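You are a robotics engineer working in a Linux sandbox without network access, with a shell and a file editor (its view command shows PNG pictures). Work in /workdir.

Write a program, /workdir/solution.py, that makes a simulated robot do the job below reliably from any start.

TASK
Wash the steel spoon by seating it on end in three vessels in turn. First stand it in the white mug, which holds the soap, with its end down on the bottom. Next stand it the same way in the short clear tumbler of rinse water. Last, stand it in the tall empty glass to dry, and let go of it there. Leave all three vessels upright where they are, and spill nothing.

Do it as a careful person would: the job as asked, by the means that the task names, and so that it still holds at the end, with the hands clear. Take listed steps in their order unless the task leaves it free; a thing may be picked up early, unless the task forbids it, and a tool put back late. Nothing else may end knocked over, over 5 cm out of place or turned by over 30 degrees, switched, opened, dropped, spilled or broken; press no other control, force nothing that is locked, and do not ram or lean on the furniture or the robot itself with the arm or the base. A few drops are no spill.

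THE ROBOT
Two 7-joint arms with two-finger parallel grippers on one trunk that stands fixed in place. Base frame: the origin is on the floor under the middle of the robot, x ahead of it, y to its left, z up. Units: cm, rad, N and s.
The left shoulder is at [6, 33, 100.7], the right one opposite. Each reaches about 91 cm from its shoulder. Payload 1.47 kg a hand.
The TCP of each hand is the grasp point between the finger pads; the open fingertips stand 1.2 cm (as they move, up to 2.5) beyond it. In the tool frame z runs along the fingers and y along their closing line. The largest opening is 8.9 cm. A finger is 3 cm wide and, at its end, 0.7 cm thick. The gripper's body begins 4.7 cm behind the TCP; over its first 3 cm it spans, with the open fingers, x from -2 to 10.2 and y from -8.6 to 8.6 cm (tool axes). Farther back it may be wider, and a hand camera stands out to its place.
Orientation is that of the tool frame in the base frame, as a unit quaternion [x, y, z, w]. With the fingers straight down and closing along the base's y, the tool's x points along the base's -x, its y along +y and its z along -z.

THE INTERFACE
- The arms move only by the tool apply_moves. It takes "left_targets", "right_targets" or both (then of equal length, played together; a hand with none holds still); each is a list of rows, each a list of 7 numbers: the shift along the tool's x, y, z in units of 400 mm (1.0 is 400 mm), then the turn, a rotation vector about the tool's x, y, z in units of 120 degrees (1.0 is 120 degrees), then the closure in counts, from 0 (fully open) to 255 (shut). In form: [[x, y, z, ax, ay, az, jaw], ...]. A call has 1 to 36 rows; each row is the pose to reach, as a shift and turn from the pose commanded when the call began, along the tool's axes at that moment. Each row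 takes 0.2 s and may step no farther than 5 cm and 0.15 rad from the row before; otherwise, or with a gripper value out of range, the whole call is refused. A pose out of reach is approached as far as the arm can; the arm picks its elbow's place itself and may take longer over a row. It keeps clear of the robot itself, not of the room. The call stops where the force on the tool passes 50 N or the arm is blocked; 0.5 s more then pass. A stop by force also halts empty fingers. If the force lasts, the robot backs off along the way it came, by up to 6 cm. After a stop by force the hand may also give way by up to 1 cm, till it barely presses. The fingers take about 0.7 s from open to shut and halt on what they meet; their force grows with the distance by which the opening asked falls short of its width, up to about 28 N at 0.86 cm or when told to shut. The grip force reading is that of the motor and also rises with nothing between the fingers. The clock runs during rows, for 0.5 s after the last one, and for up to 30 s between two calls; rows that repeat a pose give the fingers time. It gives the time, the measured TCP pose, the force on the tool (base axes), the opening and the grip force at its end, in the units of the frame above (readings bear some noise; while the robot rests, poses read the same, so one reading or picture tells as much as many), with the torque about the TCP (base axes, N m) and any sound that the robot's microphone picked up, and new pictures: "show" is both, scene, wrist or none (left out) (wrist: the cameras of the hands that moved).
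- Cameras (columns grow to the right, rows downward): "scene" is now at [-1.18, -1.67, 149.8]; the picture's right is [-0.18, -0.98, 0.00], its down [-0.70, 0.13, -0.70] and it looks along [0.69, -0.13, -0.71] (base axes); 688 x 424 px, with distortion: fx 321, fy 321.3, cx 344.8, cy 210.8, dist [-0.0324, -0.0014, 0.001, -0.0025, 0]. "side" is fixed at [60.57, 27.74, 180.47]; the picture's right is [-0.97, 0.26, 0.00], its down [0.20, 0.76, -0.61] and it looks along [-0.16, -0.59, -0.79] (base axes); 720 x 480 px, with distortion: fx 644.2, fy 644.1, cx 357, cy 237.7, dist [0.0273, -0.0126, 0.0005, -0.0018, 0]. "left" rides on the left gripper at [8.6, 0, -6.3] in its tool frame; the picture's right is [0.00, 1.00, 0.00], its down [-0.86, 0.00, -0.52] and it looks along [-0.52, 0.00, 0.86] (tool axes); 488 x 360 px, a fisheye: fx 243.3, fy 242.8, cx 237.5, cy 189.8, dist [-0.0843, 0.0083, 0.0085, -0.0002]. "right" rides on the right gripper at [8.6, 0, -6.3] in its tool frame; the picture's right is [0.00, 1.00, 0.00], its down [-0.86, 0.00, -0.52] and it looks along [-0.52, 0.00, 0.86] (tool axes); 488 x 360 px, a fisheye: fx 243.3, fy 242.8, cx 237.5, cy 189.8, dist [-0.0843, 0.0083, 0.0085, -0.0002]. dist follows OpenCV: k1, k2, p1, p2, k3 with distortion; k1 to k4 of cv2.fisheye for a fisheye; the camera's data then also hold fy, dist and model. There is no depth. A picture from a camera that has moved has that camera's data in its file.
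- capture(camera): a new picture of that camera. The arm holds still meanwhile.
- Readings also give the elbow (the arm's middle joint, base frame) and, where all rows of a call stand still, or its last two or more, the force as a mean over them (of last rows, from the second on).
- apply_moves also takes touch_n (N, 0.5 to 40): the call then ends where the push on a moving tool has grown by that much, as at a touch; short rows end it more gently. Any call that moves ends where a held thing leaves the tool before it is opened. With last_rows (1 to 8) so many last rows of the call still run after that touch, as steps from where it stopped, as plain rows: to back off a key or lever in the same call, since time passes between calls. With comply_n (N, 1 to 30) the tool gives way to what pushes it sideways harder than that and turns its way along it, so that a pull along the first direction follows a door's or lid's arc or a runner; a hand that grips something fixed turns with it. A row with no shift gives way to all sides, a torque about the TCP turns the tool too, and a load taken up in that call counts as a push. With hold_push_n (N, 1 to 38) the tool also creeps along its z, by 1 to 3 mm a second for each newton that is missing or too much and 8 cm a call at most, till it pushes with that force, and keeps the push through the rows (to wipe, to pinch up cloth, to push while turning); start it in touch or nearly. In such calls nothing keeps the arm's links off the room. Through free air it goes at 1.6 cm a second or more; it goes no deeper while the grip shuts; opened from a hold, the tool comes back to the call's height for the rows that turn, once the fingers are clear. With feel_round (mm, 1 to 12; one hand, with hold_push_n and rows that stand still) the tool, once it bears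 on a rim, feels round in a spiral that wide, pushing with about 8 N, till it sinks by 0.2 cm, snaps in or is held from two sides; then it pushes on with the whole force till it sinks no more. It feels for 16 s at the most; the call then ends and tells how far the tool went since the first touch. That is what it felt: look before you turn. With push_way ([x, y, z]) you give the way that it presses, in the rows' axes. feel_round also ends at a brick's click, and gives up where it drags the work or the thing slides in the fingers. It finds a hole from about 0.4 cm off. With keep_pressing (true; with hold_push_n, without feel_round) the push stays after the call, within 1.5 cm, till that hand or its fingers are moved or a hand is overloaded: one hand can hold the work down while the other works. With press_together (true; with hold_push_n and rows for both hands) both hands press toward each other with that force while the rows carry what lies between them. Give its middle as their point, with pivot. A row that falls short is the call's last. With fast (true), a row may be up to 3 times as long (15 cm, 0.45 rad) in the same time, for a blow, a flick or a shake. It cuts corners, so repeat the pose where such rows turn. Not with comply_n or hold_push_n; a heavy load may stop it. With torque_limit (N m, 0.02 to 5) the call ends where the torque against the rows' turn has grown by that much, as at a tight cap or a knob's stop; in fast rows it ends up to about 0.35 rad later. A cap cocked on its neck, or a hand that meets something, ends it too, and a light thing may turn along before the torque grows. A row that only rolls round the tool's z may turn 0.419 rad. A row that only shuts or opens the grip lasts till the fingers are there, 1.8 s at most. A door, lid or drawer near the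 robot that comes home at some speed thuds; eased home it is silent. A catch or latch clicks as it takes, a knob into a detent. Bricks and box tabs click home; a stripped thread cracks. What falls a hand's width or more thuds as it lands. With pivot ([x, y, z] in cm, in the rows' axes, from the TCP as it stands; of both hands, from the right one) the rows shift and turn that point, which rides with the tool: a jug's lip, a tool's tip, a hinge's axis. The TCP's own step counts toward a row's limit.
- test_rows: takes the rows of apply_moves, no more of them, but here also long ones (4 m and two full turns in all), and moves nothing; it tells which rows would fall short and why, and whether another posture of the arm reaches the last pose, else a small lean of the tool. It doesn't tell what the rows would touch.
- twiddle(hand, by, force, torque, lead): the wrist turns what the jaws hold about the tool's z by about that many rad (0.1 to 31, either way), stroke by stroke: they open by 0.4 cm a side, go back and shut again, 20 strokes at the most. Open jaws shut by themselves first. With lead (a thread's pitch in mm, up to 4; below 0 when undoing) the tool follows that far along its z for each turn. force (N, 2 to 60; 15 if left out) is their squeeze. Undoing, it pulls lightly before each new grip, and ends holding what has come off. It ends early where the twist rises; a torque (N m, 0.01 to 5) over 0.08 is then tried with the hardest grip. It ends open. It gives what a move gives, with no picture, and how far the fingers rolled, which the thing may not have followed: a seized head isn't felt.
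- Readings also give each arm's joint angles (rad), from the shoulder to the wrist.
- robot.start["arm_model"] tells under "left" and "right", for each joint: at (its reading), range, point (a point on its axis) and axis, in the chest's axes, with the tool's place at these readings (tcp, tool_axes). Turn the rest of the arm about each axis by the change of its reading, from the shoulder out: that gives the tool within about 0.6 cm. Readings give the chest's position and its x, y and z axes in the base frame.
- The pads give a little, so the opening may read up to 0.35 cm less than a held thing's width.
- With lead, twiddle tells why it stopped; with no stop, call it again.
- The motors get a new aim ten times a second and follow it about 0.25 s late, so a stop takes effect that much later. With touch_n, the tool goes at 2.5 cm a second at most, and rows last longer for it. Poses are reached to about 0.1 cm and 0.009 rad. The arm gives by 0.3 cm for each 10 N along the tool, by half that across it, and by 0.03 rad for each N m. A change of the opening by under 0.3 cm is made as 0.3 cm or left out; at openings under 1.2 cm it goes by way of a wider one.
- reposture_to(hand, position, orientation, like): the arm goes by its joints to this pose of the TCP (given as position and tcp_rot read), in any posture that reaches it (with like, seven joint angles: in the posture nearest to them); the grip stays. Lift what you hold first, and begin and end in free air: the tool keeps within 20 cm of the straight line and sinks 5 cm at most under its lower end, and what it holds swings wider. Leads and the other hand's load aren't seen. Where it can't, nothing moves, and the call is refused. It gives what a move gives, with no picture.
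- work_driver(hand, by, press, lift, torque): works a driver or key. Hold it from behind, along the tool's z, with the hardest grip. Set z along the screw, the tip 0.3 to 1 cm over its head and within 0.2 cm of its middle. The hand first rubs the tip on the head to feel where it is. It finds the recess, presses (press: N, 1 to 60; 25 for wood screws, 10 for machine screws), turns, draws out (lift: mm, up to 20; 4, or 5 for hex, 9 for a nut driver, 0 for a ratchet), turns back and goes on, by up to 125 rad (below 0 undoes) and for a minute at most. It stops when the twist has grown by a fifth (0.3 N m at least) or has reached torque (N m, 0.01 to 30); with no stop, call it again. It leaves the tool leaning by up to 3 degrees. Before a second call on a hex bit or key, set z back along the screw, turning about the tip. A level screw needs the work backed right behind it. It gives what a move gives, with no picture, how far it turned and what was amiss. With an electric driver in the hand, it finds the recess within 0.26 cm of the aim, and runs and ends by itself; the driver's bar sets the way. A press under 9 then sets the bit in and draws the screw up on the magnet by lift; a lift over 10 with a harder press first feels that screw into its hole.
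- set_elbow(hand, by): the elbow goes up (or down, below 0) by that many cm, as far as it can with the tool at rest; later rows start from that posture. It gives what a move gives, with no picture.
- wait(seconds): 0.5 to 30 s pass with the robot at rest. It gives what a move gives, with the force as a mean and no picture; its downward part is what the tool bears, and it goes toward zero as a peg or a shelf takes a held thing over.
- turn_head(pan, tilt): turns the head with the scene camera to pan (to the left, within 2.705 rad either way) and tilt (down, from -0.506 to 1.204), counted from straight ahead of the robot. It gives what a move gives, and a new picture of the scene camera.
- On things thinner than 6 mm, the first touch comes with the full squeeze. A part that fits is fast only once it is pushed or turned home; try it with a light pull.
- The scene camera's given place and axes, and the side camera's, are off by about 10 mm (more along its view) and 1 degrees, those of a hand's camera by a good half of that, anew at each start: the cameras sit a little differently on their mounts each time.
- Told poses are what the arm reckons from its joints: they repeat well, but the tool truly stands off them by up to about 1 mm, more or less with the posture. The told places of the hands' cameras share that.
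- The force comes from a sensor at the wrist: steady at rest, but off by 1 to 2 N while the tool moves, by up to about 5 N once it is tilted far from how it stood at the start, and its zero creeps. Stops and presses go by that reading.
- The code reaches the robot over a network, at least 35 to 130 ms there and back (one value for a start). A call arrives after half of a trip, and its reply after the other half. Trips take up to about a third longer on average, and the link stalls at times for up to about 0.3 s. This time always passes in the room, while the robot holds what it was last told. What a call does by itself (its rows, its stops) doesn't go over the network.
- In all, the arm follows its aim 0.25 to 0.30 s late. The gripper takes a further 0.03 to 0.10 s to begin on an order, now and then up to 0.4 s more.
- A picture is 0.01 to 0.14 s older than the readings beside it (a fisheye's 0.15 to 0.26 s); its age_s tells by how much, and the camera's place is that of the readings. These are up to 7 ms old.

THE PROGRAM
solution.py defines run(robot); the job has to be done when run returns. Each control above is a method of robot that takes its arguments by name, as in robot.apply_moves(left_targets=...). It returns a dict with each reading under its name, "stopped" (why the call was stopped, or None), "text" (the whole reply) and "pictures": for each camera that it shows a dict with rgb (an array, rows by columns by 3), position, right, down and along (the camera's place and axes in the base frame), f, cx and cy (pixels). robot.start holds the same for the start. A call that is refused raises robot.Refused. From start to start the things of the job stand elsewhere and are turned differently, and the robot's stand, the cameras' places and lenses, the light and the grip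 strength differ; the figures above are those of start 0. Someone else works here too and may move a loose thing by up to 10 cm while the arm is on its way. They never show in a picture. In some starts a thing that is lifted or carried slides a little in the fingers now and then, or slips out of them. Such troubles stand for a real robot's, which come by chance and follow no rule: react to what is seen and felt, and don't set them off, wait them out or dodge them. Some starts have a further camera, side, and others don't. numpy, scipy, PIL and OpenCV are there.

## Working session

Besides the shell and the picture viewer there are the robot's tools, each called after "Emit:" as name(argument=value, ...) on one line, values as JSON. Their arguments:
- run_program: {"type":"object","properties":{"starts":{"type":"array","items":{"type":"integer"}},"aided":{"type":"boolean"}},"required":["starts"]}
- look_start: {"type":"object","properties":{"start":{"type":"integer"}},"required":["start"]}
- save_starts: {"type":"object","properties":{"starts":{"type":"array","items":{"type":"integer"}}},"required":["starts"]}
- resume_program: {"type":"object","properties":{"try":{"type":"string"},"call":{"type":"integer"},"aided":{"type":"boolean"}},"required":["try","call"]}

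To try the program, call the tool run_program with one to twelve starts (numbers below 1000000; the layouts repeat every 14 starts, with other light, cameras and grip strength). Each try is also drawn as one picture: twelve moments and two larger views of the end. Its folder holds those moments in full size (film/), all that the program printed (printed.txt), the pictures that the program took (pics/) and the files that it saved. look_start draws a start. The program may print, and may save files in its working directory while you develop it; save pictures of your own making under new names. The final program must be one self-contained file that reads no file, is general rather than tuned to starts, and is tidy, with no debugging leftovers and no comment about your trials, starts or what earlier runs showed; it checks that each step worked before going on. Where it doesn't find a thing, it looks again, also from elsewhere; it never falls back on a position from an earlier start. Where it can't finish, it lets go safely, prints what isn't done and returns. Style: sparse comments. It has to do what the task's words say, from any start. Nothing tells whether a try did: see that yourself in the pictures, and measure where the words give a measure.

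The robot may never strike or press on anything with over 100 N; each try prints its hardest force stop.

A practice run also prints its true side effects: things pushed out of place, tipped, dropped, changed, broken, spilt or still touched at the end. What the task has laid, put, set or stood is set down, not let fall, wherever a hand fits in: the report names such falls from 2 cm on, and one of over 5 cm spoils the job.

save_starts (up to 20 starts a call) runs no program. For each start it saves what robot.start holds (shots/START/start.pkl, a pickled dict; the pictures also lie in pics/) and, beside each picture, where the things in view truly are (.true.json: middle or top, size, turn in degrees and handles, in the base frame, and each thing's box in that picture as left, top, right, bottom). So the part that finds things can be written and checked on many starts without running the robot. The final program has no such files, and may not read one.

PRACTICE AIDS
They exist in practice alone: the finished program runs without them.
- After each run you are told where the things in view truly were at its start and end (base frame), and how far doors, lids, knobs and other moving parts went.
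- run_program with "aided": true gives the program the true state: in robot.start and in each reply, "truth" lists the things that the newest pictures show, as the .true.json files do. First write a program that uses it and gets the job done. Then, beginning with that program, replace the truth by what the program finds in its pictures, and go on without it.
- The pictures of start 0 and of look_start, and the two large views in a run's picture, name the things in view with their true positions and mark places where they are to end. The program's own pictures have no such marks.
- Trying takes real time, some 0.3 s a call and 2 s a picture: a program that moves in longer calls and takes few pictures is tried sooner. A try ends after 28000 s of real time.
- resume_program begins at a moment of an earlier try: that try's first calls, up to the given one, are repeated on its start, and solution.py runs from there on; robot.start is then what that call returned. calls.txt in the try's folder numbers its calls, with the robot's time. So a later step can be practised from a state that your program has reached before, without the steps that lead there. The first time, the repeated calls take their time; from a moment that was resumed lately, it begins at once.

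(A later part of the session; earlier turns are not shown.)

```bash
cd /workdir; ls; ls src dev runs 2>/dev/null; wc -l src/*.py dev/*.py; cat src/0_head.py src/1_arm.py
```

```text
dev
pics
runs
shots
solution.py
src
start0
dev:
aided.py
base.py
cal_005_start0.pkl
cal_005_start13.pkl
cal_005_start9.pkl
common.py
dry.py
e1.py
e2.py
e3.py
e4.py
feas.py
lib.py
m0.png
m1.png
m2.png
ov.py
ov2.py
rec.py
shape.py
show.py

runs:
002_start9
003_start9
004_start9
005_start0
005_start13
005_start3
005_start9
006_start1
006_start10
006_start3
006_start9

src:
0_head.py
1_arm.py
2_cam.py
4_job.py
5_wash.py
  104 src/0_head.py
  306 src/1_arm.py
  169 src/2_cam.py
  117 src/4_job.py
  232 src/5_wash.py
   28 dev/aided.py
   49 dev/base.py
   39 dev/common.py
   26 dev/dry.py
   24 dev/e1.py
   41 dev/e2.py
   26 dev/e3.py
    8 dev/e4.py
   30 dev/feas.py
   30 dev/lib.py
   28 dev/ov.py
   22 dev/ov2.py
   35 dev/rec.py
    8 dev/shape.py
    9 dev/show.py
 1331 total
"""Stand a spoon, bowl down, in the mug, the tumbler and the tall glass, and leave it in the last.

One hand picks the spoon up near its middle and passes it to the other, which holds the
handle's end by its flat faces. Lengths are in cm, and poses are 4 x 4 matrices.
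"""
from collections import namedtuple
from itertools import combinations, product

import cv2
import numpy as np
from scipy.optimize import least_squares
from scipy.spatial.transform import Rotation

X, Y, Z = np.eye(3)
COUNTER = 91.5
OPEN = 8.9
FINGERTIP = 2.5
PICKING_GAP = 2.8
PASSING_GAP = 3.4
RELEASE_GAP = 4.0
STANDOFF = 8.0

Vessel = namedtuple("Vessel", "rim height floor radius")
VESSELS = {
    "mug": Vessel(3.8, 9.5, 1.0, 4.0),
    "tumbler": Vessel(3.9, 9.2, 1.5, 4.0),
    "tall glass": Vessel(3.85, 15.0, 1.5, 4.6),
}

# The spoon as it lies, from the handle's end to the bowl's tip: half width, edge and keel height.
SPOON_LENGTH = 18.9
SPOON_PROFILE = np.array([
    (0.0, 0.42, 0.22, 0.0), (0.6, 0.62, 0.28, 0.04), (2.0, 0.62, 0.42, 0.17), (4.0, 0.56, 0.63, 0.37),
    (8.0, 0.42, 1.05, 0.77), (11.0, 0.3, 1.4, 1.1), (12.7, 0.33, 1.55, 1.25), (13.2, 0.9, 1.45, 0.95),
    (14.1, 1.55, 1.35, 0.35), (15.6, 1.93, 1.3, 0.0), (17.2, 1.65, 1.3, 0.25), (18.3, 1.0, 1.3, 0.7),
    (18.9, 0.2, 1.3, 1.15)])

# The fitted kitchen as boxes, from the front right corner of the counter's top.
FURNITURE = np.array([
    [(-1, 0, -92), (65, 200, 0)],
    [(-11.5, -80, -92), (70, -2, 90)],
    [(-19.5, -10, -20), (-11, -5.5, 70)],
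    [(33, -2, 43.5), (70, 70, 130)],
    [(30, 25, 47.5), (34, 40, 53)],
    [(45, -2, 0), (70, 70, 28)]])
UNSURVEYED = np.array([[(0, 0, 0), (45, 75, 16)], [(30, 0, 0), (45, 25, 22)]])


class Trouble(Exception):
    """A step did not work out."""


class SpoonLost(Trouble):
    """The spoon is no longer in the hand."""


def unit(v):
    return v / np.linalg.norm(v, axis=-1, keepdims=True)


def turn(axis, angle):
    """Rotations about a coordinate axis, for any array of angles."""
    i, j = (axis + 1) % 3, (axis + 2) % 3
    rot = np.zeros(np.shape(angle) + (3, 3))
    rot[..., axis, axis] = 1
    rot[..., i, i] = rot[..., j, j] = np.cos(angle)
    rot[..., j, i] = np.sin(angle)
    rot[..., i, j] = -rot[..., j, i]
    return rot


def axes(z, x):
    z = unit(z)
    x = unit(x - z * np.sum(x * z, -1, keepdims=True))
    return np.stack(np.broadcast_arrays(x, np.cross(z, x), z), -1)


def pose(rot=np.eye(3), at=(0, 0, 0)):
    out = np.zeros(np.broadcast_shapes(np.shape(rot)[:-2], np.shape(at)[:-1]) + (4, 4))
    out[..., :3, :3], out[..., :3, 3], out[..., 3, 3] = rot, at, 1
    return out


def nudge(six):
    return pose(Rotation.from_rotvec(six[..., 3:]).as_matrix(), six[..., :3])


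def place(frame, points):
    return points @ np.swapaxes(frame[..., :3, :3], -1, -2) + frame[..., None, :3, 3]


inv = np.linalg.inv
norm = np.linalg.norm


def spoon_shape(s):
    return [np.interp(s, SPOON_PROFILE[:, 0], column) for column in SPOON_PROFILE.T[1:]]


def spoon_point(s):
    _, edge, keel = spoon_shape(s)
    return np.stack([s, np.zeros_like(s), (edge + keel) / 2], -1)


# ---------------------------------------------------------------- arms and room

def chain(start, end, radius, count):
    return [(*point, radius) for point in np.linspace(start, end, count)]


LINK_BALLS = {link: np.array(balls) for link, balls in {
    1: chain((0, 7, 0), (0, 7, 11), 5.5, 3) + chain((0, 0, 12), (0, 0, 18), 4.8, 2),
    2: [(2, 0, -6, 4.8)] + chain((5.2, 0, 0), (5.2, -6.5, 0), 5.0, 2),
    3: chain((-3.5, -6, 4), (-7, -4, 8), 4.6, 2) + chain((-7.7, 0, 8), (-7.7, 0, 21), 4.3, 4),
    4: chain((0, -3, -9), (0, -5, -4), 4.2, 2) + [(0, -5, 0, 4.5)],
    5: chain((0, 0, 0), (-7.6, 0, -0.5), 4.7, 3) + chain((-7.6, 0, 4), (-7.6, 0, 8), 4.3, 2),
}.items()}
LINK_COUNT = sum(map(len, LINK_BALLS.values()))
FINGER_COUNT = 24
HEAD_BALLS = np.array(chain((-8, 0, 80), (-8, 0, 140), 6, 7) + [(-5, 0, 151, 11)])
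HAND_CAMERA = pose(axes(np.array([-0.52, 0, 0.86]), Y), (8.6, 0, -6.3))


def hand_balls(gap):
    """Spheres round the gripper in its tool frame, the fingers first."""
    fingers, body = [], []
    for side in (-1, 1):
        for x in (-0.8, 0.8):
            fingers += chain((x, side * (gap / 2 + 0.3), 1.8), (x, side * (gap / 2 + 0.4), -0.4), 0.8, 3)
            fingers += chain((x / 2, side * (gap / 2 + 1.0), -1.6), (x / 2, side * 2.0, -4.5), 1.3, 3)
        body += chain((0, side * (gap / 2 + 2.2), -2.5), (0, side * (gap * 0.4 + 4.0), -4.2), 1.2, 2)
        body += [(0, side * (gap * 0.2 + 4.2), -6.0, 1.2)]
        body += [(0, side * 3.0, -6.5, 2.6), (0, side * 2.5, -9.5, 3.2), (0, side * 1.7, -13, 3.8)]
    body += [(0, 0, -6.8, 2.7), (0, 4.5, -16, 1.4), (8.6, 0, -7.6, 2.4)]
    body += chain((4.2, 0, -11.8), (6.5, 0, -10), 1.2, 2) + chain((-4.6, 0, -9.3), (-4.6, 0, -11.8), 2.3, 2)
    return np.array(fingers + body)


def spoon_balls():
    s = np.linspace(0.5, SPOON_LENGTH - 1, 10)
    return np.column_stack([spoon_point(s), spoon_shape(s)[0] + 0.6])


class Arm:
    """Kinematics, shape and latest readings of one arm."""

    def __init__(self, name, start):
        model = start["arm_model"][name]
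        points = np.array(model["point"] + [model["tcp"]])
        self.name = name
        self.shoulder = points[0] + start["chest position"]
        self.offsets, self.signs = np.zeros((7, 3)), np.zeros(7)
        rot = np.eye(3)
        for i, axis in enumerate(unit(np.array(model["axis"]))):
            rot = rot @ Rotation.from_rotvec(-axis * model["at"][i]).as_matrix()
            self.offsets[i] = rot @ (points[i + 1] - points[i])
            self.signs[i] = np.sign((rot @ axis).sum())
        self.low, self.high = (np.array(model["range"]) + (0.15, -0.15)).T
        self.low[[3, 5]], self.high[[3, 5]] = (0.68, -1.1), (2.65, 2.4)
        self.spoon = None
        self.jaw = round(255 * (1 - start[name + "_finger_gap"] / OPEN))
        self.read(start)
        self.aim = self.tool

    def read(self, reply):
        self.q = np.array(reply[self.name + "_joint angles"])
        self.gap = reply[self.name + "_finger_gap"]
        self.force = np.array(reply[self.name + "_wrist_force"])
        self.tool = pose(Rotation.from_quat(reply[self.name + "_tcp_rot"]).as_matrix(),
                         reply[self.name + "_position"])

    def frames(self, q):
        """The poses of the seven links and of the tool."""
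        rot, at, out = np.eye(3), self.shoulder, []
        for i in range(7):
            rot = rot @ turn(2 - i % 2, self.signs[i] * q[..., i])
            out.append(pose(rot, at))
            at = at + rot @ self.offsets[i]
        return out + [pose(rot @ turn(2, np.pi), at)]

    def balls(self, q, gap, spoon=None):
        frames = self.frames(q)
        parts = [(frames[link], balls) for link, balls in LINK_BALLS.items()] + [(frames[7], hand_balls(gap))]
        if spoon is not None:
            parts.append((frames[7] @ spoon, spoon_balls()))
        centres = np.concatenate([place(frame, balls[:, :3]) for frame, balls in parts], -2)
        return centres.astype(np.float32), np.concatenate([balls[:, 3] for _, balls in parts]).astype(np.float32)

    def within_limits(self, q):
        return np.all((q > self.low) & (q < self.high), -1)

    def postures(self, tools, swivels=20):
        """Joint angles that reach the tool poses, and the index of the pose for each."""
        upper, fore = self.offsets[:3].sum(0), self.offsets[3:5].sum(0)
        crank = -self.offsets[5, 0]
        rot7 = tools[:, None, :3, :3] @ turn(2, np.pi)
        hub = tools[:, None, :3, 3] - rot7[..., 2] * self.offsets[5:, 2].sum() - self.shoulder
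        hub = np.einsum("...ji,...j->...i", rot7, hub)
        radial, axial = np.hypot(hub[..., 0], hub[..., 1]), hub[..., 2]

        def elbow(span2):
            bend = np.arccos(np.clip((span2 - upper @ upper - fore @ fore) / (2 * norm(upper) * norm(fore)), -1, 1))
            q4 = bend + np.arctan2(upper[0], upper[2]) - np.arctan2(fore[0], fore[2])
            return q4, turn(1, -q4) @ upper + fore

        swivel = np.tile(np.linspace(-np.pi, np.pi, swivels, endpoint=False) + 0.01, 2)
        flip = np.repeat([-1, 1], swivels)
        _, wrist = elbow((flip * radial + crank) ** 2 + axial ** 2)
        wy = np.minimum(0.98 * np.abs(wrist[..., 0]), radial) * np.sin(swivel)
        hx = flip * np.sqrt(np.maximum(radial ** 2 - wy ** 2, 0))
        q7 = np.arctan2(wy, hx) - np.arctan2(hub[..., 1], hub[..., 0])
        q4, wrist = elbow((hx + crank) ** 2 + wy ** 2 + axial ** 2)
        sine = -wy / (wrist[..., 0] - 1e-9)
        q5 = np.arctan2(sine, np.sign(np.cos(swivel)) * np.sqrt(np.maximum(1 - sine ** 2, 0)))
        q6 = np.arctan2(wrist[..., 0] * np.cos(q5), wrist[..., 2]) - np.arctan2(hx + crank, axial)
        good = (np.abs(sine) <= 1) & (q4 > self.low[3]) & (q4 < self.high[3])
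        index = np.nonzero(good)[0]
        q4, q5, q6, q7 = q4[good], q5[good], q6[good], q7[good]
        rot3 = rot7[index, 0] @ turn(2, -q7) @ turn(1, -q6) @ turn(2, -q5) @ turn(1, -q4)
        q1, q3 = np.arctan2(rot3[:, 1, 2], rot3[:, 0, 2]), np.arctan2(rot3[:, 2, 1], -rot3[:, 2, 0])
        q2 = np.arccos(np.clip(rot3[:, 2, 2], -1, 1))
        q = np.vstack([np.column_stack([q1, q2, q3, q4, q5, q6, q7]),
                       np.column_stack([q1 + np.pi, -q2, q3 + np.pi, q4, q5, q6, q7])])
        q = (q * self.signs + np.pi) % (2 * np.pi) - np.pi
        good = self.within_limits(q)
        return q[good], np.tile(index, 2)[good]

    def shifted(self, q, shift, steps=4):
        """The postures after a straight move of the tool, and whether the arm gets there."""
        goal = self.frames(q)[7]
        goal[:, :3, 3] += shift
        for left in [*range(steps, 0, -1), 1, 1]:
            frames = self.frames(q)
            spin = np.stack([frames[i][:, :3, 2 - i % 2] * self.signs[i] for i in range(7)], 1)
            lever = np.stack([frames[7][:, :3, 3] - frames[i][:, :3, 3] for i in range(7)], 1)
            jac = np.concatenate([np.cross(spin, lever), 30 * spin], 2)
            twist = np.cross(frames[7][:, :3, :3], goal[:, :3, :3], axis=1).sum(2) / 2
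            error = np.concatenate([goal[:, :3, 3] - frames[7][:, :3, 3], 30 * twist], 1)
            gram = np.swapaxes(jac, 1, 2) @ jac + 0.1 * np.eye(6)
            q = q + np.clip(jac @ np.linalg.solve(gram, error[..., None] / left), -0.25, 0.25)[..., 0]
        return q, (norm(error, axis=1) < 0.15) & self.within_limits(q)


def box_distance(excess):
    return np.sqrt(sum(np.maximum(e, 0) ** 2 for e in excess)) + np.minimum(np.maximum.reduce(excess), 0)


def ball_distance(centres, others, radii):
    others = others.astype(np.float32)
    squared = (centres ** 2).sum(-1)[..., None] + (others ** 2).sum(-1)[..., None, :]
    squared -= 2 * centres @ np.swapaxes(others, -1, -2)
    return (np.sqrt(np.maximum(squared, 0)) - radii.astype(np.float32)).min(-1)


def crowding(room):
    """The cost of having only so much room to spare."""
    return 3 * np.exp(-np.maximum(room, 0) / 1.2) + np.where(room < 0, 100 - 20 * room, 0)


class Room:
    """The furniture, and the things on the counter as upright cylinders (x, y, radius, foot, top)."""

    def __init__(self, corner):
        self.corner = corner
        self.vessels = {}
        self.clutter = []

    def point(self, *at):
        return place(self.corner, np.array([at], float))[0]

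    def cylinders(self):
        return self.clutter + [(*at, VESSELS[name].radius, 0, VESSELS[name].height)
                               for name, at in self.vessels.items()]

    def clearance(self, arm, q, gap, spoon=None, other=None):
        """The room that each posture leaves, beyond a margin that is wider for the links."""
        if len(q) > 1500:
            return np.concatenate([self.clearance(arm, part, gap, spoon, other)
                                   for part in np.array_split(q, len(q) // 750)])
        centres, radii = arm.balls(q, gap, spoon)
        radii[:LINK_COUNT] += 1.5
        local = np.moveaxis(place(inv(self.corner), centres), -1, 0).astype(np.float32)
        boxes = FURNITURE if self.vessels else np.concatenate([FURNITURE, UNSURVEYED])
        gaps = [box_distance([np.maximum(a - v, v - b) for v, a, b in zip(local, *box)]) - 0.5
                for box in boxes.tolist()]
        gaps[0][:, LINK_COUNT:LINK_COUNT + FINGER_COUNT] += 4
        x, y, z = np.moveaxis(centres, -1, 0)
        for cx, cy, radius, foot, top in np.array(self.cylinders()).tolist():
            gaps.append(box_distance([np.hypot(x - cx, y - cy) - radius,
                                      np.maximum(z - COUNTER - top, COUNTER + foot - z)]))
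        gaps.append(ball_distance(centres, HEAD_BALLS[:, :3], HEAD_BALLS[:, 3]))
        if other is not None:
            gaps.append(ball_distance(centres, *other.balls(other.q, other.gap, other.spoon)) - 1)
        return (np.minimum.reduce(gaps) - radii).min(-1)

    def options(self, arm, tools, gap, back=None, spoon=None, other=None):
        """Postures for the tool poses, after backing off by `back`: angles, pose index and cost."""
        q, index = arm.postures(tools)
        room = self.clearance(arm, q, gap, spoon if back is None else None, other)
        strain = np.exp((arm.low - q) / 0.12).sum(1) + np.exp((q - arm.high) / 0.12).sum(1)
        good = room > 0
        for _ in range(0 if back is None else 2):
            q, index, room, strain = q[good], index[good], room[good], strain[good]
            q, good = arm.shifted(q, np.broadcast_to(back, (len(tools), 3))[index] / 2)
            room = np.minimum(room, self.clearance(arm, q, gap, None, other))
            good &= room > 0
        strain += np.exp((arm.low - q) / 0.12).sum(1) + np.exp((q - arm.high) / 0.12).sum(1)
        cost = crowding(room) + 0.4 * strain + 0.15 * norm(q - arm.q, axis=1)
        return q[good], index[good], cost[good]

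    def exposure(self, points):
        """How far points lie outside the part of the counter where a spoon is carried."""
        local = place(inv(self.corner), points)
        return np.maximum(7 - local[..., 0], 0) + np.maximum(local[..., 1] - 38, 0)

    def route(self, arm, goal, other, rng):
        """Postures on a clear way to the goal, straight in the joints between them."""
        ends = np.array([arm.q, goal])
        end_room = np.minimum(self.clearance(arm, ends, arm.gap, arm.spoon, other), 1.5) - 0.3
        count = int(np.clip(np.abs(goal - arm.q).max() / 0.25, 4, 10))

        def judge(paths, count):
            mix = np.linspace(0, 1, count, endpoint=False)[:, None]
            q = (paths[:, :-1, None] * (1 - mix) + paths[:, 1:, None] * mix).reshape(-1, 7)
            room = self.clearance(arm, q, arm.gap, arm.spoon, other)
            need = np.minimum((end_room + 2 * norm(q[:, None] - ends, axis=2)).min(1), 1.2)
            cost = 0.3 * np.maximum(4 - room, 0) ** 2
            if arm.spoon is not None:
                middle = place(arm.frames(q)[7] @ arm.spoon, spoon_point(np.array([11.0])))[:, 0]
                cost += 0.5 * self.exposure(middle) + 0.2 * np.maximum(middle[:, 2] - COUNTER - 28, 0)
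            lack = np.maximum(need - room, 0).reshape(len(paths), -1).max(1)
            length = np.sqrt(3 * (np.diff(paths, axis=1) ** 2).sum((1, 2)))
            return length + cost.reshape(len(paths), -1).mean(1) + 5 * lack + 3 * (lack > 0), lack

        best = np.linspace(arm.q, goal, 4)
        cost, lack = judge(best[None], 30)
        if lack[0] == 0 and cost[0] < norm(goal - arm.q) + 1:
            return [goal]
        for attempt in range(5):
            best = np.linspace(arm.q, goal, 4)
            for spread in np.geomspace(0.5 + 0.2 * attempt, 0.06, 10 + 3 * attempt):
                paths = np.repeat(best[None], 50, 0)
                noise = rng.normal(size=(49, 1, 7)) + 0.7 * rng.normal(size=(49, 2, 7))
                noise *= spread * rng.uniform(0.2, 1, (49, 1, 1))
                paths[1:, 1:3] = np.clip(paths[1:, 1:3] + noise, arm.low, arm.high)
                best = paths[np.argmin(judge(paths, count + 3 * attempt)[0])]
            if judge(best[None], 40)[1][0] < 0.3:
                return list(best[1:])
        raise Trouble(f"no clear way for the {arm.name} arm")


def cheapest(index, cost, count):
    """For each of `count` poses its least cost, and the option that has it."""
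    least, which = np.full(count, np.inf), np.zeros(count, int)
    order = np.argsort(-cost)
    least[index[order]], which[index[order]] = cost[order], order
    return least, which


# ---------------------------------------------------------------- grips, as tool poses in the spoon's frame

def edge_grip(s, lean, side):
    """From above across the handle, with the lowest edge of the fingers on the counter."""
    rot = axes(np.array([np.sin(lean), 0, -np.cos(lean)]), side * X)
    shift = 1.5 * np.cos(lean) * np.clip(lean / 0.35, -1, 1)
    return pose(rot, np.array([s + shift, 0, 1.5 * abs(np.sin(lean))]) - FINGERTIP * rot[:, 2])


def flat_grip(s, slant, side, camera):
    """On the spoon's faces, the fingers slanted from square to it toward the bowl."""
    along = unit(np.array([3, 0, spoon_shape(s + 1.5)[1] - spoon_shape(s - 1.5)[1]]))
    z = along * np.sin(slant) + side * Y * np.cos(slant)
    return pose(axes(z, camera * along), spoon_point(s) - 0.8 * z)


def grip_room(held, grip):
    """The room between the hand that holds the spoon and one that comes to take it."""
    holder, taker = hand_balls(PASSING_GAP - 0.8), hand_balls(PASSING_GAP)
    coming = place(grip @ pose(at=np.outer([0, -2, -4, -7], Z)), taker[:, :3])
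    leaving = place(held @ pose(at=np.outer([0, -3, -6], Z)), holder[:, :3])
    return min((ball_distance(coming, leaving[0], holder[:, 3]) - taker[:, 3]).min(),
               (ball_distance(leaving, coming[0], taker[:, 3]) - holder[:, 3]).min())


def stood(at, vessel):
    """Poses of the spoon on its tip in a vessel, and a cost for each by its lean."""
    tip = spoon_point(SPOON_LENGTH)
    upright = axes(spoon_point(1.5) - spoon_point(16.5), Y).T
    leans = [np.zeros(3)] + [0.14 * turn(2, a) @ X for a in np.arange(4) * np.pi / 2]
    rots = np.array([Rotation.from_rotvec(lean).as_matrix() @ turn(2, yaw) @ upright
                     for lean in leans for yaw in np.arange(24) * np.pi / 12])
    tilt = np.repeat(np.cross(leans, Z), 24, 0)
    origin = np.array([*at, 0]) - rots @ spoon_point(16.5)
    origin[:, 2] = COUNTER + vessel.floor - (rots @ tip)[:, 2]
    return pose(rots, origin), 6 * norm(tilt, axis=1)


def hover(vessel):
    return vessel.height - vessel.floor + 2.5


def level(spoon):
    """The frame on the counter under a lying spoon."""
    return pose(axes(Z, spoon[:3, 0]), (*place(spoon, spoon_point(np.array([8.0])))[0, :2], COUNTER)) @ pose(at=-8 * X)


BETWEEN_GRIPS = [(flat_grip(s, slant, side, camera), 0.5 * (s > 13))
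                 for s, slant, side, camera in product((6.5, 8.0, 10.0, 16.0), (0, -0.6), (-1, 1), (-1, 1))]
```

```bash
cd /workdir; cat src/2_cam.py src/4_job.py
```

```text
# ---------------------------------------------------------------- pictures

def blur(image, sigma):
    return cv2.GaussianBlur(np.asarray(image, np.float32), (0, 0), sigma)


class View:
    """A picture with its camera model, and a mask of what the robot itself does not hide."""

    def __init__(self, name, picture, mounts, body):
        self.name, self.lens, self.mounts, self.body = name, picture, mounts, body
        rot = Rotation.from_matrix(np.column_stack([picture[k] for k in ("right", "down", "along")]))
        self.told = pose(rot.as_matrix(), picture["position"])
        self.rgb = np.asarray(picture["rgb"], np.float32)
        self.gray = self.rgb.mean(2)
        self.clear = self.unhidden()

    @property
    def frame(self):
        return self.told @ self.mounts.get(self.name, np.eye(4))

    def pixels(self, points):
        x, y, z = np.moveaxis(place(inv(self.frame), points), -1, 0)
        k = list(self.lens.get("dist", ())) + [0] * 5
        radial = np.hypot(x, y) + 1e-9
        angle = np.arctan2(radial, z)
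        if self.lens.get("model") == "fisheye":
            bent = np.minimum(angle, 1.5)
            scale = angle * np.polyval([k[3], k[2], k[1], k[0], 1], bent ** 2) / radial
            u, v = x * scale, y * scale
        else:
            r = np.tan(np.minimum(angle, 1.1))
            a, b = x * r / radial, y * r / radial
            scale = np.polyval([k[4], k[1], k[0], 1], r * r)
            u = a * scale + 2 * k[2] * a * b + k[3] * (r * r + 2 * a * a)
            v = b * scale + 2 * k[3] * a * b + k[2] * (r * r + 2 * b * b)
        return np.stack([u * self.lens["f"] + self.lens["cx"],
                         v * self.lens.get("fy", self.lens["f"]) + self.lens["cy"]], -1).astype(np.float32)

    def outline(self, centre, radius):
        ray = centre - self.frame[:3, 3]
        ring = turn(2, np.arange(24) * np.pi / 12) @ X
        grown = radius / np.sqrt(max(1 - (radius / norm(ray)) ** 2, 0.05))
        return self.pixels(place(pose(axes(ray, X + 0.31 * Y), centre), grown * ring)).round().astype(np.int32)

    def unhidden(self):
        eye, along = self.frame[:3, 3], self.frame[:3, 2]
        mask = np.zeros(self.gray.shape, np.float32)
        cv2.fillPoly(mask, [self.outline(eye + along, np.sin(1.06))], 1)
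        for centre, radius in zip(*self.body):
            if (centre - eye) @ along > 0.25 * norm(centre - eye):
                cv2.fillPoly(mask, [self.outline(centre, radius)], 0)
        mask[:3] = mask[-3:] = mask[:, :3] = mask[:, -3:] = 0
        return mask

    def sample(self, image, points):
        """The image's values at an array of points, and whether each is in sight."""
        uv = self.pixels(points)
        seen = cv2.remap(self.clear, uv, None, cv2.INTER_NEAREST)
        return cv2.remap(image, uv, None, cv2.INTER_LINEAR, borderMode=cv2.BORDER_REPLICATE), seen

    def grain(self, points):
        """The size of a pixel at the points."""
        return norm(points - self.frame[:3, 3], axis=-1) / self.lens["f"]


def sheet(frame, low, high, step, height=0.0):
    """A level grid of points."""
    x, y = np.meshgrid(np.arange(low[0], high[0], step), np.arange(low[1], high[1], step), indexing="ij")
    return place(frame, np.stack([x, y, np.full_like(x, height)], -1))


def summit(score):
    return np.unravel_index(np.argmax(score), score.shape)


def find_corner(views, guess, span, yaws, step):
    """The corner where the light stone ends, ahead and to the right, and how plain it is."""
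    edge, band, reach = int(36 / step), int(3 / step), span + 3
    best = (-np.inf, guess)
    for yaw in yaws:
        frame = guess @ pose(turn(2, yaw))
        grid = sheet(frame, (-reach, -reach), (reach + 36, reach + 36), step)
        stone, weight = 0, 0
        for view in views:
            light, seen = view.sample(view.rgb.min(2), grid)
            if seen.mean() > 0.05:
                stone = stone + seen * np.clip(2.5 * light / np.percentile(light[seen > 0], 90) - 0.7, 0, 1)
                weight = weight + seen
        if np.ndim(weight) == 0:
            continue
        sums = [cv2.integral(np.float64(a)) for a in (stone, weight)]
        i, j = np.mgrid[band:band + int(2 * span / step), band:band + int(2 * span / step)]

        def mean(a, b, c, d):
            total, count = (s[i + b, j + d] - s[i + a, j + d] - s[i + b, j + c] + s[i + a, j + c] for s in sums)
            return (total + 10) / (count + 20)

        front = mean(0, band, 0, edge) - mean(-band, 0, 0, edge)
        right = mean(0, edge, 0, band) - mean(0, edge, -band, 0)
        score = (front + right + np.minimum(front, right)) / 3 * mean(0, edge, 0, edge) ** (span > 10)
        at = summit(score)
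        if score[at] > best[0]:
            best = (score[at], pose(frame[:3, :3], grid[i[at], j[at]] - frame[:3, :2].sum(1) * step / 2))
    return best[1], best[0]


def speckle(view, grid, step):
    """The stone's pattern as the view shows it on a grid."""
    gray, seen = view.sample(view.gray, grid)
    ray = grid - view.frame[:3, 3]
    seen *= view.grain(grid) * norm(ray, axis=-1) / np.abs(ray[..., 2]) < 0.55
    return (blur(gray, 0.2 / step) + 5) / (blur(gray, 0.7 / step) + 5) - 1, seen


def pattern_matches(views, corner, slack):
    """Pairs of places on the counter where two views show the same bit of its pattern."""
    step, half = 0.2, 16
    wide = half + int(slack / step)
    grid = sheet(corner, (-slack, -slack), (46 + slack, 46 + slack), step)
    maps = [speckle(view, grid, step) for view in views]
    for a, b in combinations(range(len(views)), 2):
        (first, seen_first), (second, seen_second) = maps[a], maps[b]
        for i, j in product(range(wide, len(grid) - wide, 28), repeat=2):
            patch = np.s_[i - half:i + half, j - half:j + half]
            if min(seen_first[patch].mean(), seen_second[patch].mean()) < 0.95:
                continue
            around = second[i - wide:i + wide, j - wide:j + wide]
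            fit = cv2.matchTemplate(np.tanh(8 * around), np.tanh(8 * first[patch]), cv2.TM_CCOEFF_NORMED)
            u, v = np.add(summit(fit[1:-1, 1:-1]), 1)
            lines = fit[u - 1:u + 2, v].copy(), fit[u, v - 1:v + 2].copy()
            fit[max(u - 4, 0):u + 5, max(v - 4, 0):v + 5] = 0
            if lines[0][1] > max(0.5, fit.max() + 0.15):
                fine = [(p - r) / (2 * (p + r - 2 * q) - 1e-9) for p, q, r in lines]
                shift = (np.array([u, v]) + fine - (wide - half)) * step
                yield a, b, grid[i, j], grid[i, j] + corner[:3, :2] @ shift


def calibrate(views, mounts, corner):
    """Correct how each camera sits on its mount, so that all views of the counter agree."""
    names = sorted({view.name for view in views})
    doubt = np.array([[1.5] * 3 + [0.02] * 3 if name == "scene" else [0.6] * 3 + [0.012] * 3 for name in names])
    camera = np.array([names.index(view.name) for view in views])
    told = np.array([view.told for view in views])
    errors = np.zeros(doubt.size)
    for slack in (6, 2):
        matches = list(pattern_matches(views, corner, slack))
        if len(matches) < 30:
            raise Trouble("the pictures of the counter do not match")
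        which = np.array([m[:2] for m in matches])
        undo = inv(np.array([view.frame for view in views]))[which]
        rays = place(undo, np.array([m[2:] for m in matches])[..., None, :])

        def misfit(errors):
            frames = (told @ nudge(errors.reshape(-1, 6) * doubt)[camera])[which]
            eye = frames[..., :3, 3]
            ray = place(frames, rays)[..., 0, :] - eye
            hit = eye[..., :2] + ray[..., :2] * (COUNTER - eye[..., 2:]) / ray[..., 2:]
            return np.concatenate([(hit[:, 0] - hit[:, 1]).ravel() / 0.12, 0.5 * errors])

        errors = least_squares(misfit, errors, loss="soft_l1").x
        result = least_squares(misfit, errors, loss="cauchy")
        errors = result.x
        mounts.update(zip(names, nudge(errors.reshape(-1, 6) * doubt)))
    for view in views:
        view.clear = view.unhidden()
    return 0.12 * np.median(np.abs(result.fun))


# ---------------------------------------------------------------- the job

# Where each hand's camera stands and what it looks at, from the counter's corner.
SURVEY = {
    "left": [((6, 30, 36), (16, 22, 0)), ((26, 32, 29), (25, 22, 0)),
             ((10, 17, 31), (14, 14, 0)), ((14, 46, 32), (20, 38, 0))],
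    "right": [((6, 20, 34), (16, 20, 0)), ((25, 16, 29), (26, 17, 0)), ((15, 32, 28), (20, 30, 0))],
}
LOOKOUT = {"left": ((4, 54, 32), (18, 20, 6)), "right": ((-6, 12, 32), (18, 22, 6))}


class Robot:
    """Checked moves and pictures."""

    def __init__(self, robot):
        self.robot = robot
        self.rng = np.random.default_rng(0)
        self.arms = {name: Arm(name, robot.start) for name in ("left", "right")}
        self.mounts = {}
        self.room = None

    def other(self, arm):
        return self.arms["left" if arm.name == "right" else "right"]

    def call(self, control, **arguments):
        reply = getattr(self.robot, control)(**arguments)
        for arm in self.arms.values():
            arm.read(reply)
        stopped = reply["stopped"] or ""
        if stopped or control == "reposture_to" or "out of reach" in reply["text"]:
            for arm in self.arms.values():
                if arguments.get("hand") == arm.name or arm.name + "_targets" in arguments:
                    arm.aim = arm.tool
        if "left the tool" in stopped:
            raise SpoonLost("the spoon slipped out")
        return stopped

    def view(self, name, picture):
        balls = [arm.balls(arm.q, arm.gap) for arm in self.arms.values()]
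        return View(name, picture, self.mounts, [np.concatenate(part) for part in zip(*balls)])

    def look(self, *names):
        return [self.view(name, self.robot.capture(camera=name)["pictures"][name]) for name in names]

    def go(self, arm, goal):
        """Take the arm to a posture, round everything that is known."""
        for _ in range(4):
            try:
                for q in self.room.route(arm, goal, self.other(arm), self.rng):
                    for part in np.linspace(arm.q, q, int(np.abs(q - arm.q)[:6].max() / 0.8) + 2)[1:]:
                        self.reposture(arm, part)
                return
            except self.robot.Refused:
                continue
        raise Trouble(f"the {arm.name} arm cannot go there")

    def reposture(self, arm, q):
        tool = arm.frames(q)[7]
        stopped = self.call("reposture_to", hand=arm.name, position=tool[:3, 3].tolist(), like=q.tolist(),
                            orientation=Rotation.from_matrix(tool[:3, :3]).as_quat().tolist())
        if stopped:
            raise Trouble(f"the {arm.name} arm was stopped: {stopped}")

    def slide(self, arm, tool, step=1.5, **options):
        """Move the tool straight to a pose nearby. Gives the reason of a stop."""
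        change = inv(arm.aim) @ tool
        shift, spin = change[:3, 3], Rotation.from_matrix(change[:3, :3]).as_rotvec()
        count = int(np.clip(np.ceil(max(norm(shift) / step, norm(spin) / 0.08)), 1, 35))
        rows = [[*(part * shift / 40).tolist(), *(part * spin / np.radians(120)).tolist(), arm.jaw]
                for part in [*np.arange(1, count + 1) / count, 1]]
        arm.aim = tool
        return self.call("apply_moves", **{arm.name + "_targets": rows}, **options)

    def shift(self, arm, by, **options):
        return self.slide(arm, pose(at=by) @ arm.aim, **options)

    def grip(self, arm, *gaps):
        jaws = [int(np.clip(round(255 * (1 - gap / OPEN)), 0, 255)) for gap in gaps]
        arm.jaw = jaws[-1]
        self.call("apply_moves", **{arm.name + "_targets": [[0] * 6 + [jaw] for jaw in jaws + jaws[-1:]]})

    def aim_camera(self, arm, eye, target, avoid=None):
        """Bring a hand's camera as near to a place as it gets, looking at the target."""
        count = 500
        eyes = eye + self.rng.normal(size=(count, 3)) * np.linspace(0.5, 9, count)[:, None]
        roll = turn(2, self.rng.uniform(0, 2 * np.pi, count))
        tools = pose(axes(target - eyes, X + Y) @ roll, eyes) @ inv(HAND_CAMERA)
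        q, index, cost = self.room.options(arm, tools, arm.gap, other=self.other(arm))
        if len(q) == 0:
            raise Trouble(f"no place for the {arm.name} camera")
        room = self.room.clearance(arm, q, arm.gap, other=self.other(arm))
        if avoid is not None:
            centres, radii = arm.balls(q, arm.gap)
            cost += crowding((ball_distance(centres[:, ::2], *avoid) - radii[::2]).min(1) - 6)
        cost += 0.15 * norm(eyes - eye, axis=1)[index] + 0.3 * np.maximum(4 - room, 0)
        self.go(arm, q[np.argmin(cost + 0.2 * norm(q - arm.q, axis=1))])
        self.call("wait", seconds=0.5)

    def watch(self, arm, station, avoid=None):
        self.aim_camera(arm, *(self.room.point(*at) for at in station), avoid)

    def find_room(self):
        views = [self.view(name, picture) for name, picture in self.robot.start["pictures"].items()
                 if name != "side"]
        for pan in (-0.3, 0.3, -0.8, None):
            corner, plain = find_corner(views, pose(at=(50, -30, COUNTER)), 40, np.linspace(-0.3, 0.3, 13), 0.5)
            if plain > 0.25:
                break
            if pan is None:
                raise Trouble("the counter was not found")
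            self.call("turn_head", pan=pan, tilt=0.7)
            views += self.look("scene")
        self.room = Room(corner)
        ray = self.room.point(18, 22, 8) - self.robot.start["pictures"]["scene"]["position"]
        self.call("turn_head", pan=float(np.arctan2(ray[1], ray[0])), tilt=float(np.arctan2(-ray[2], norm(ray[:2]))))
```

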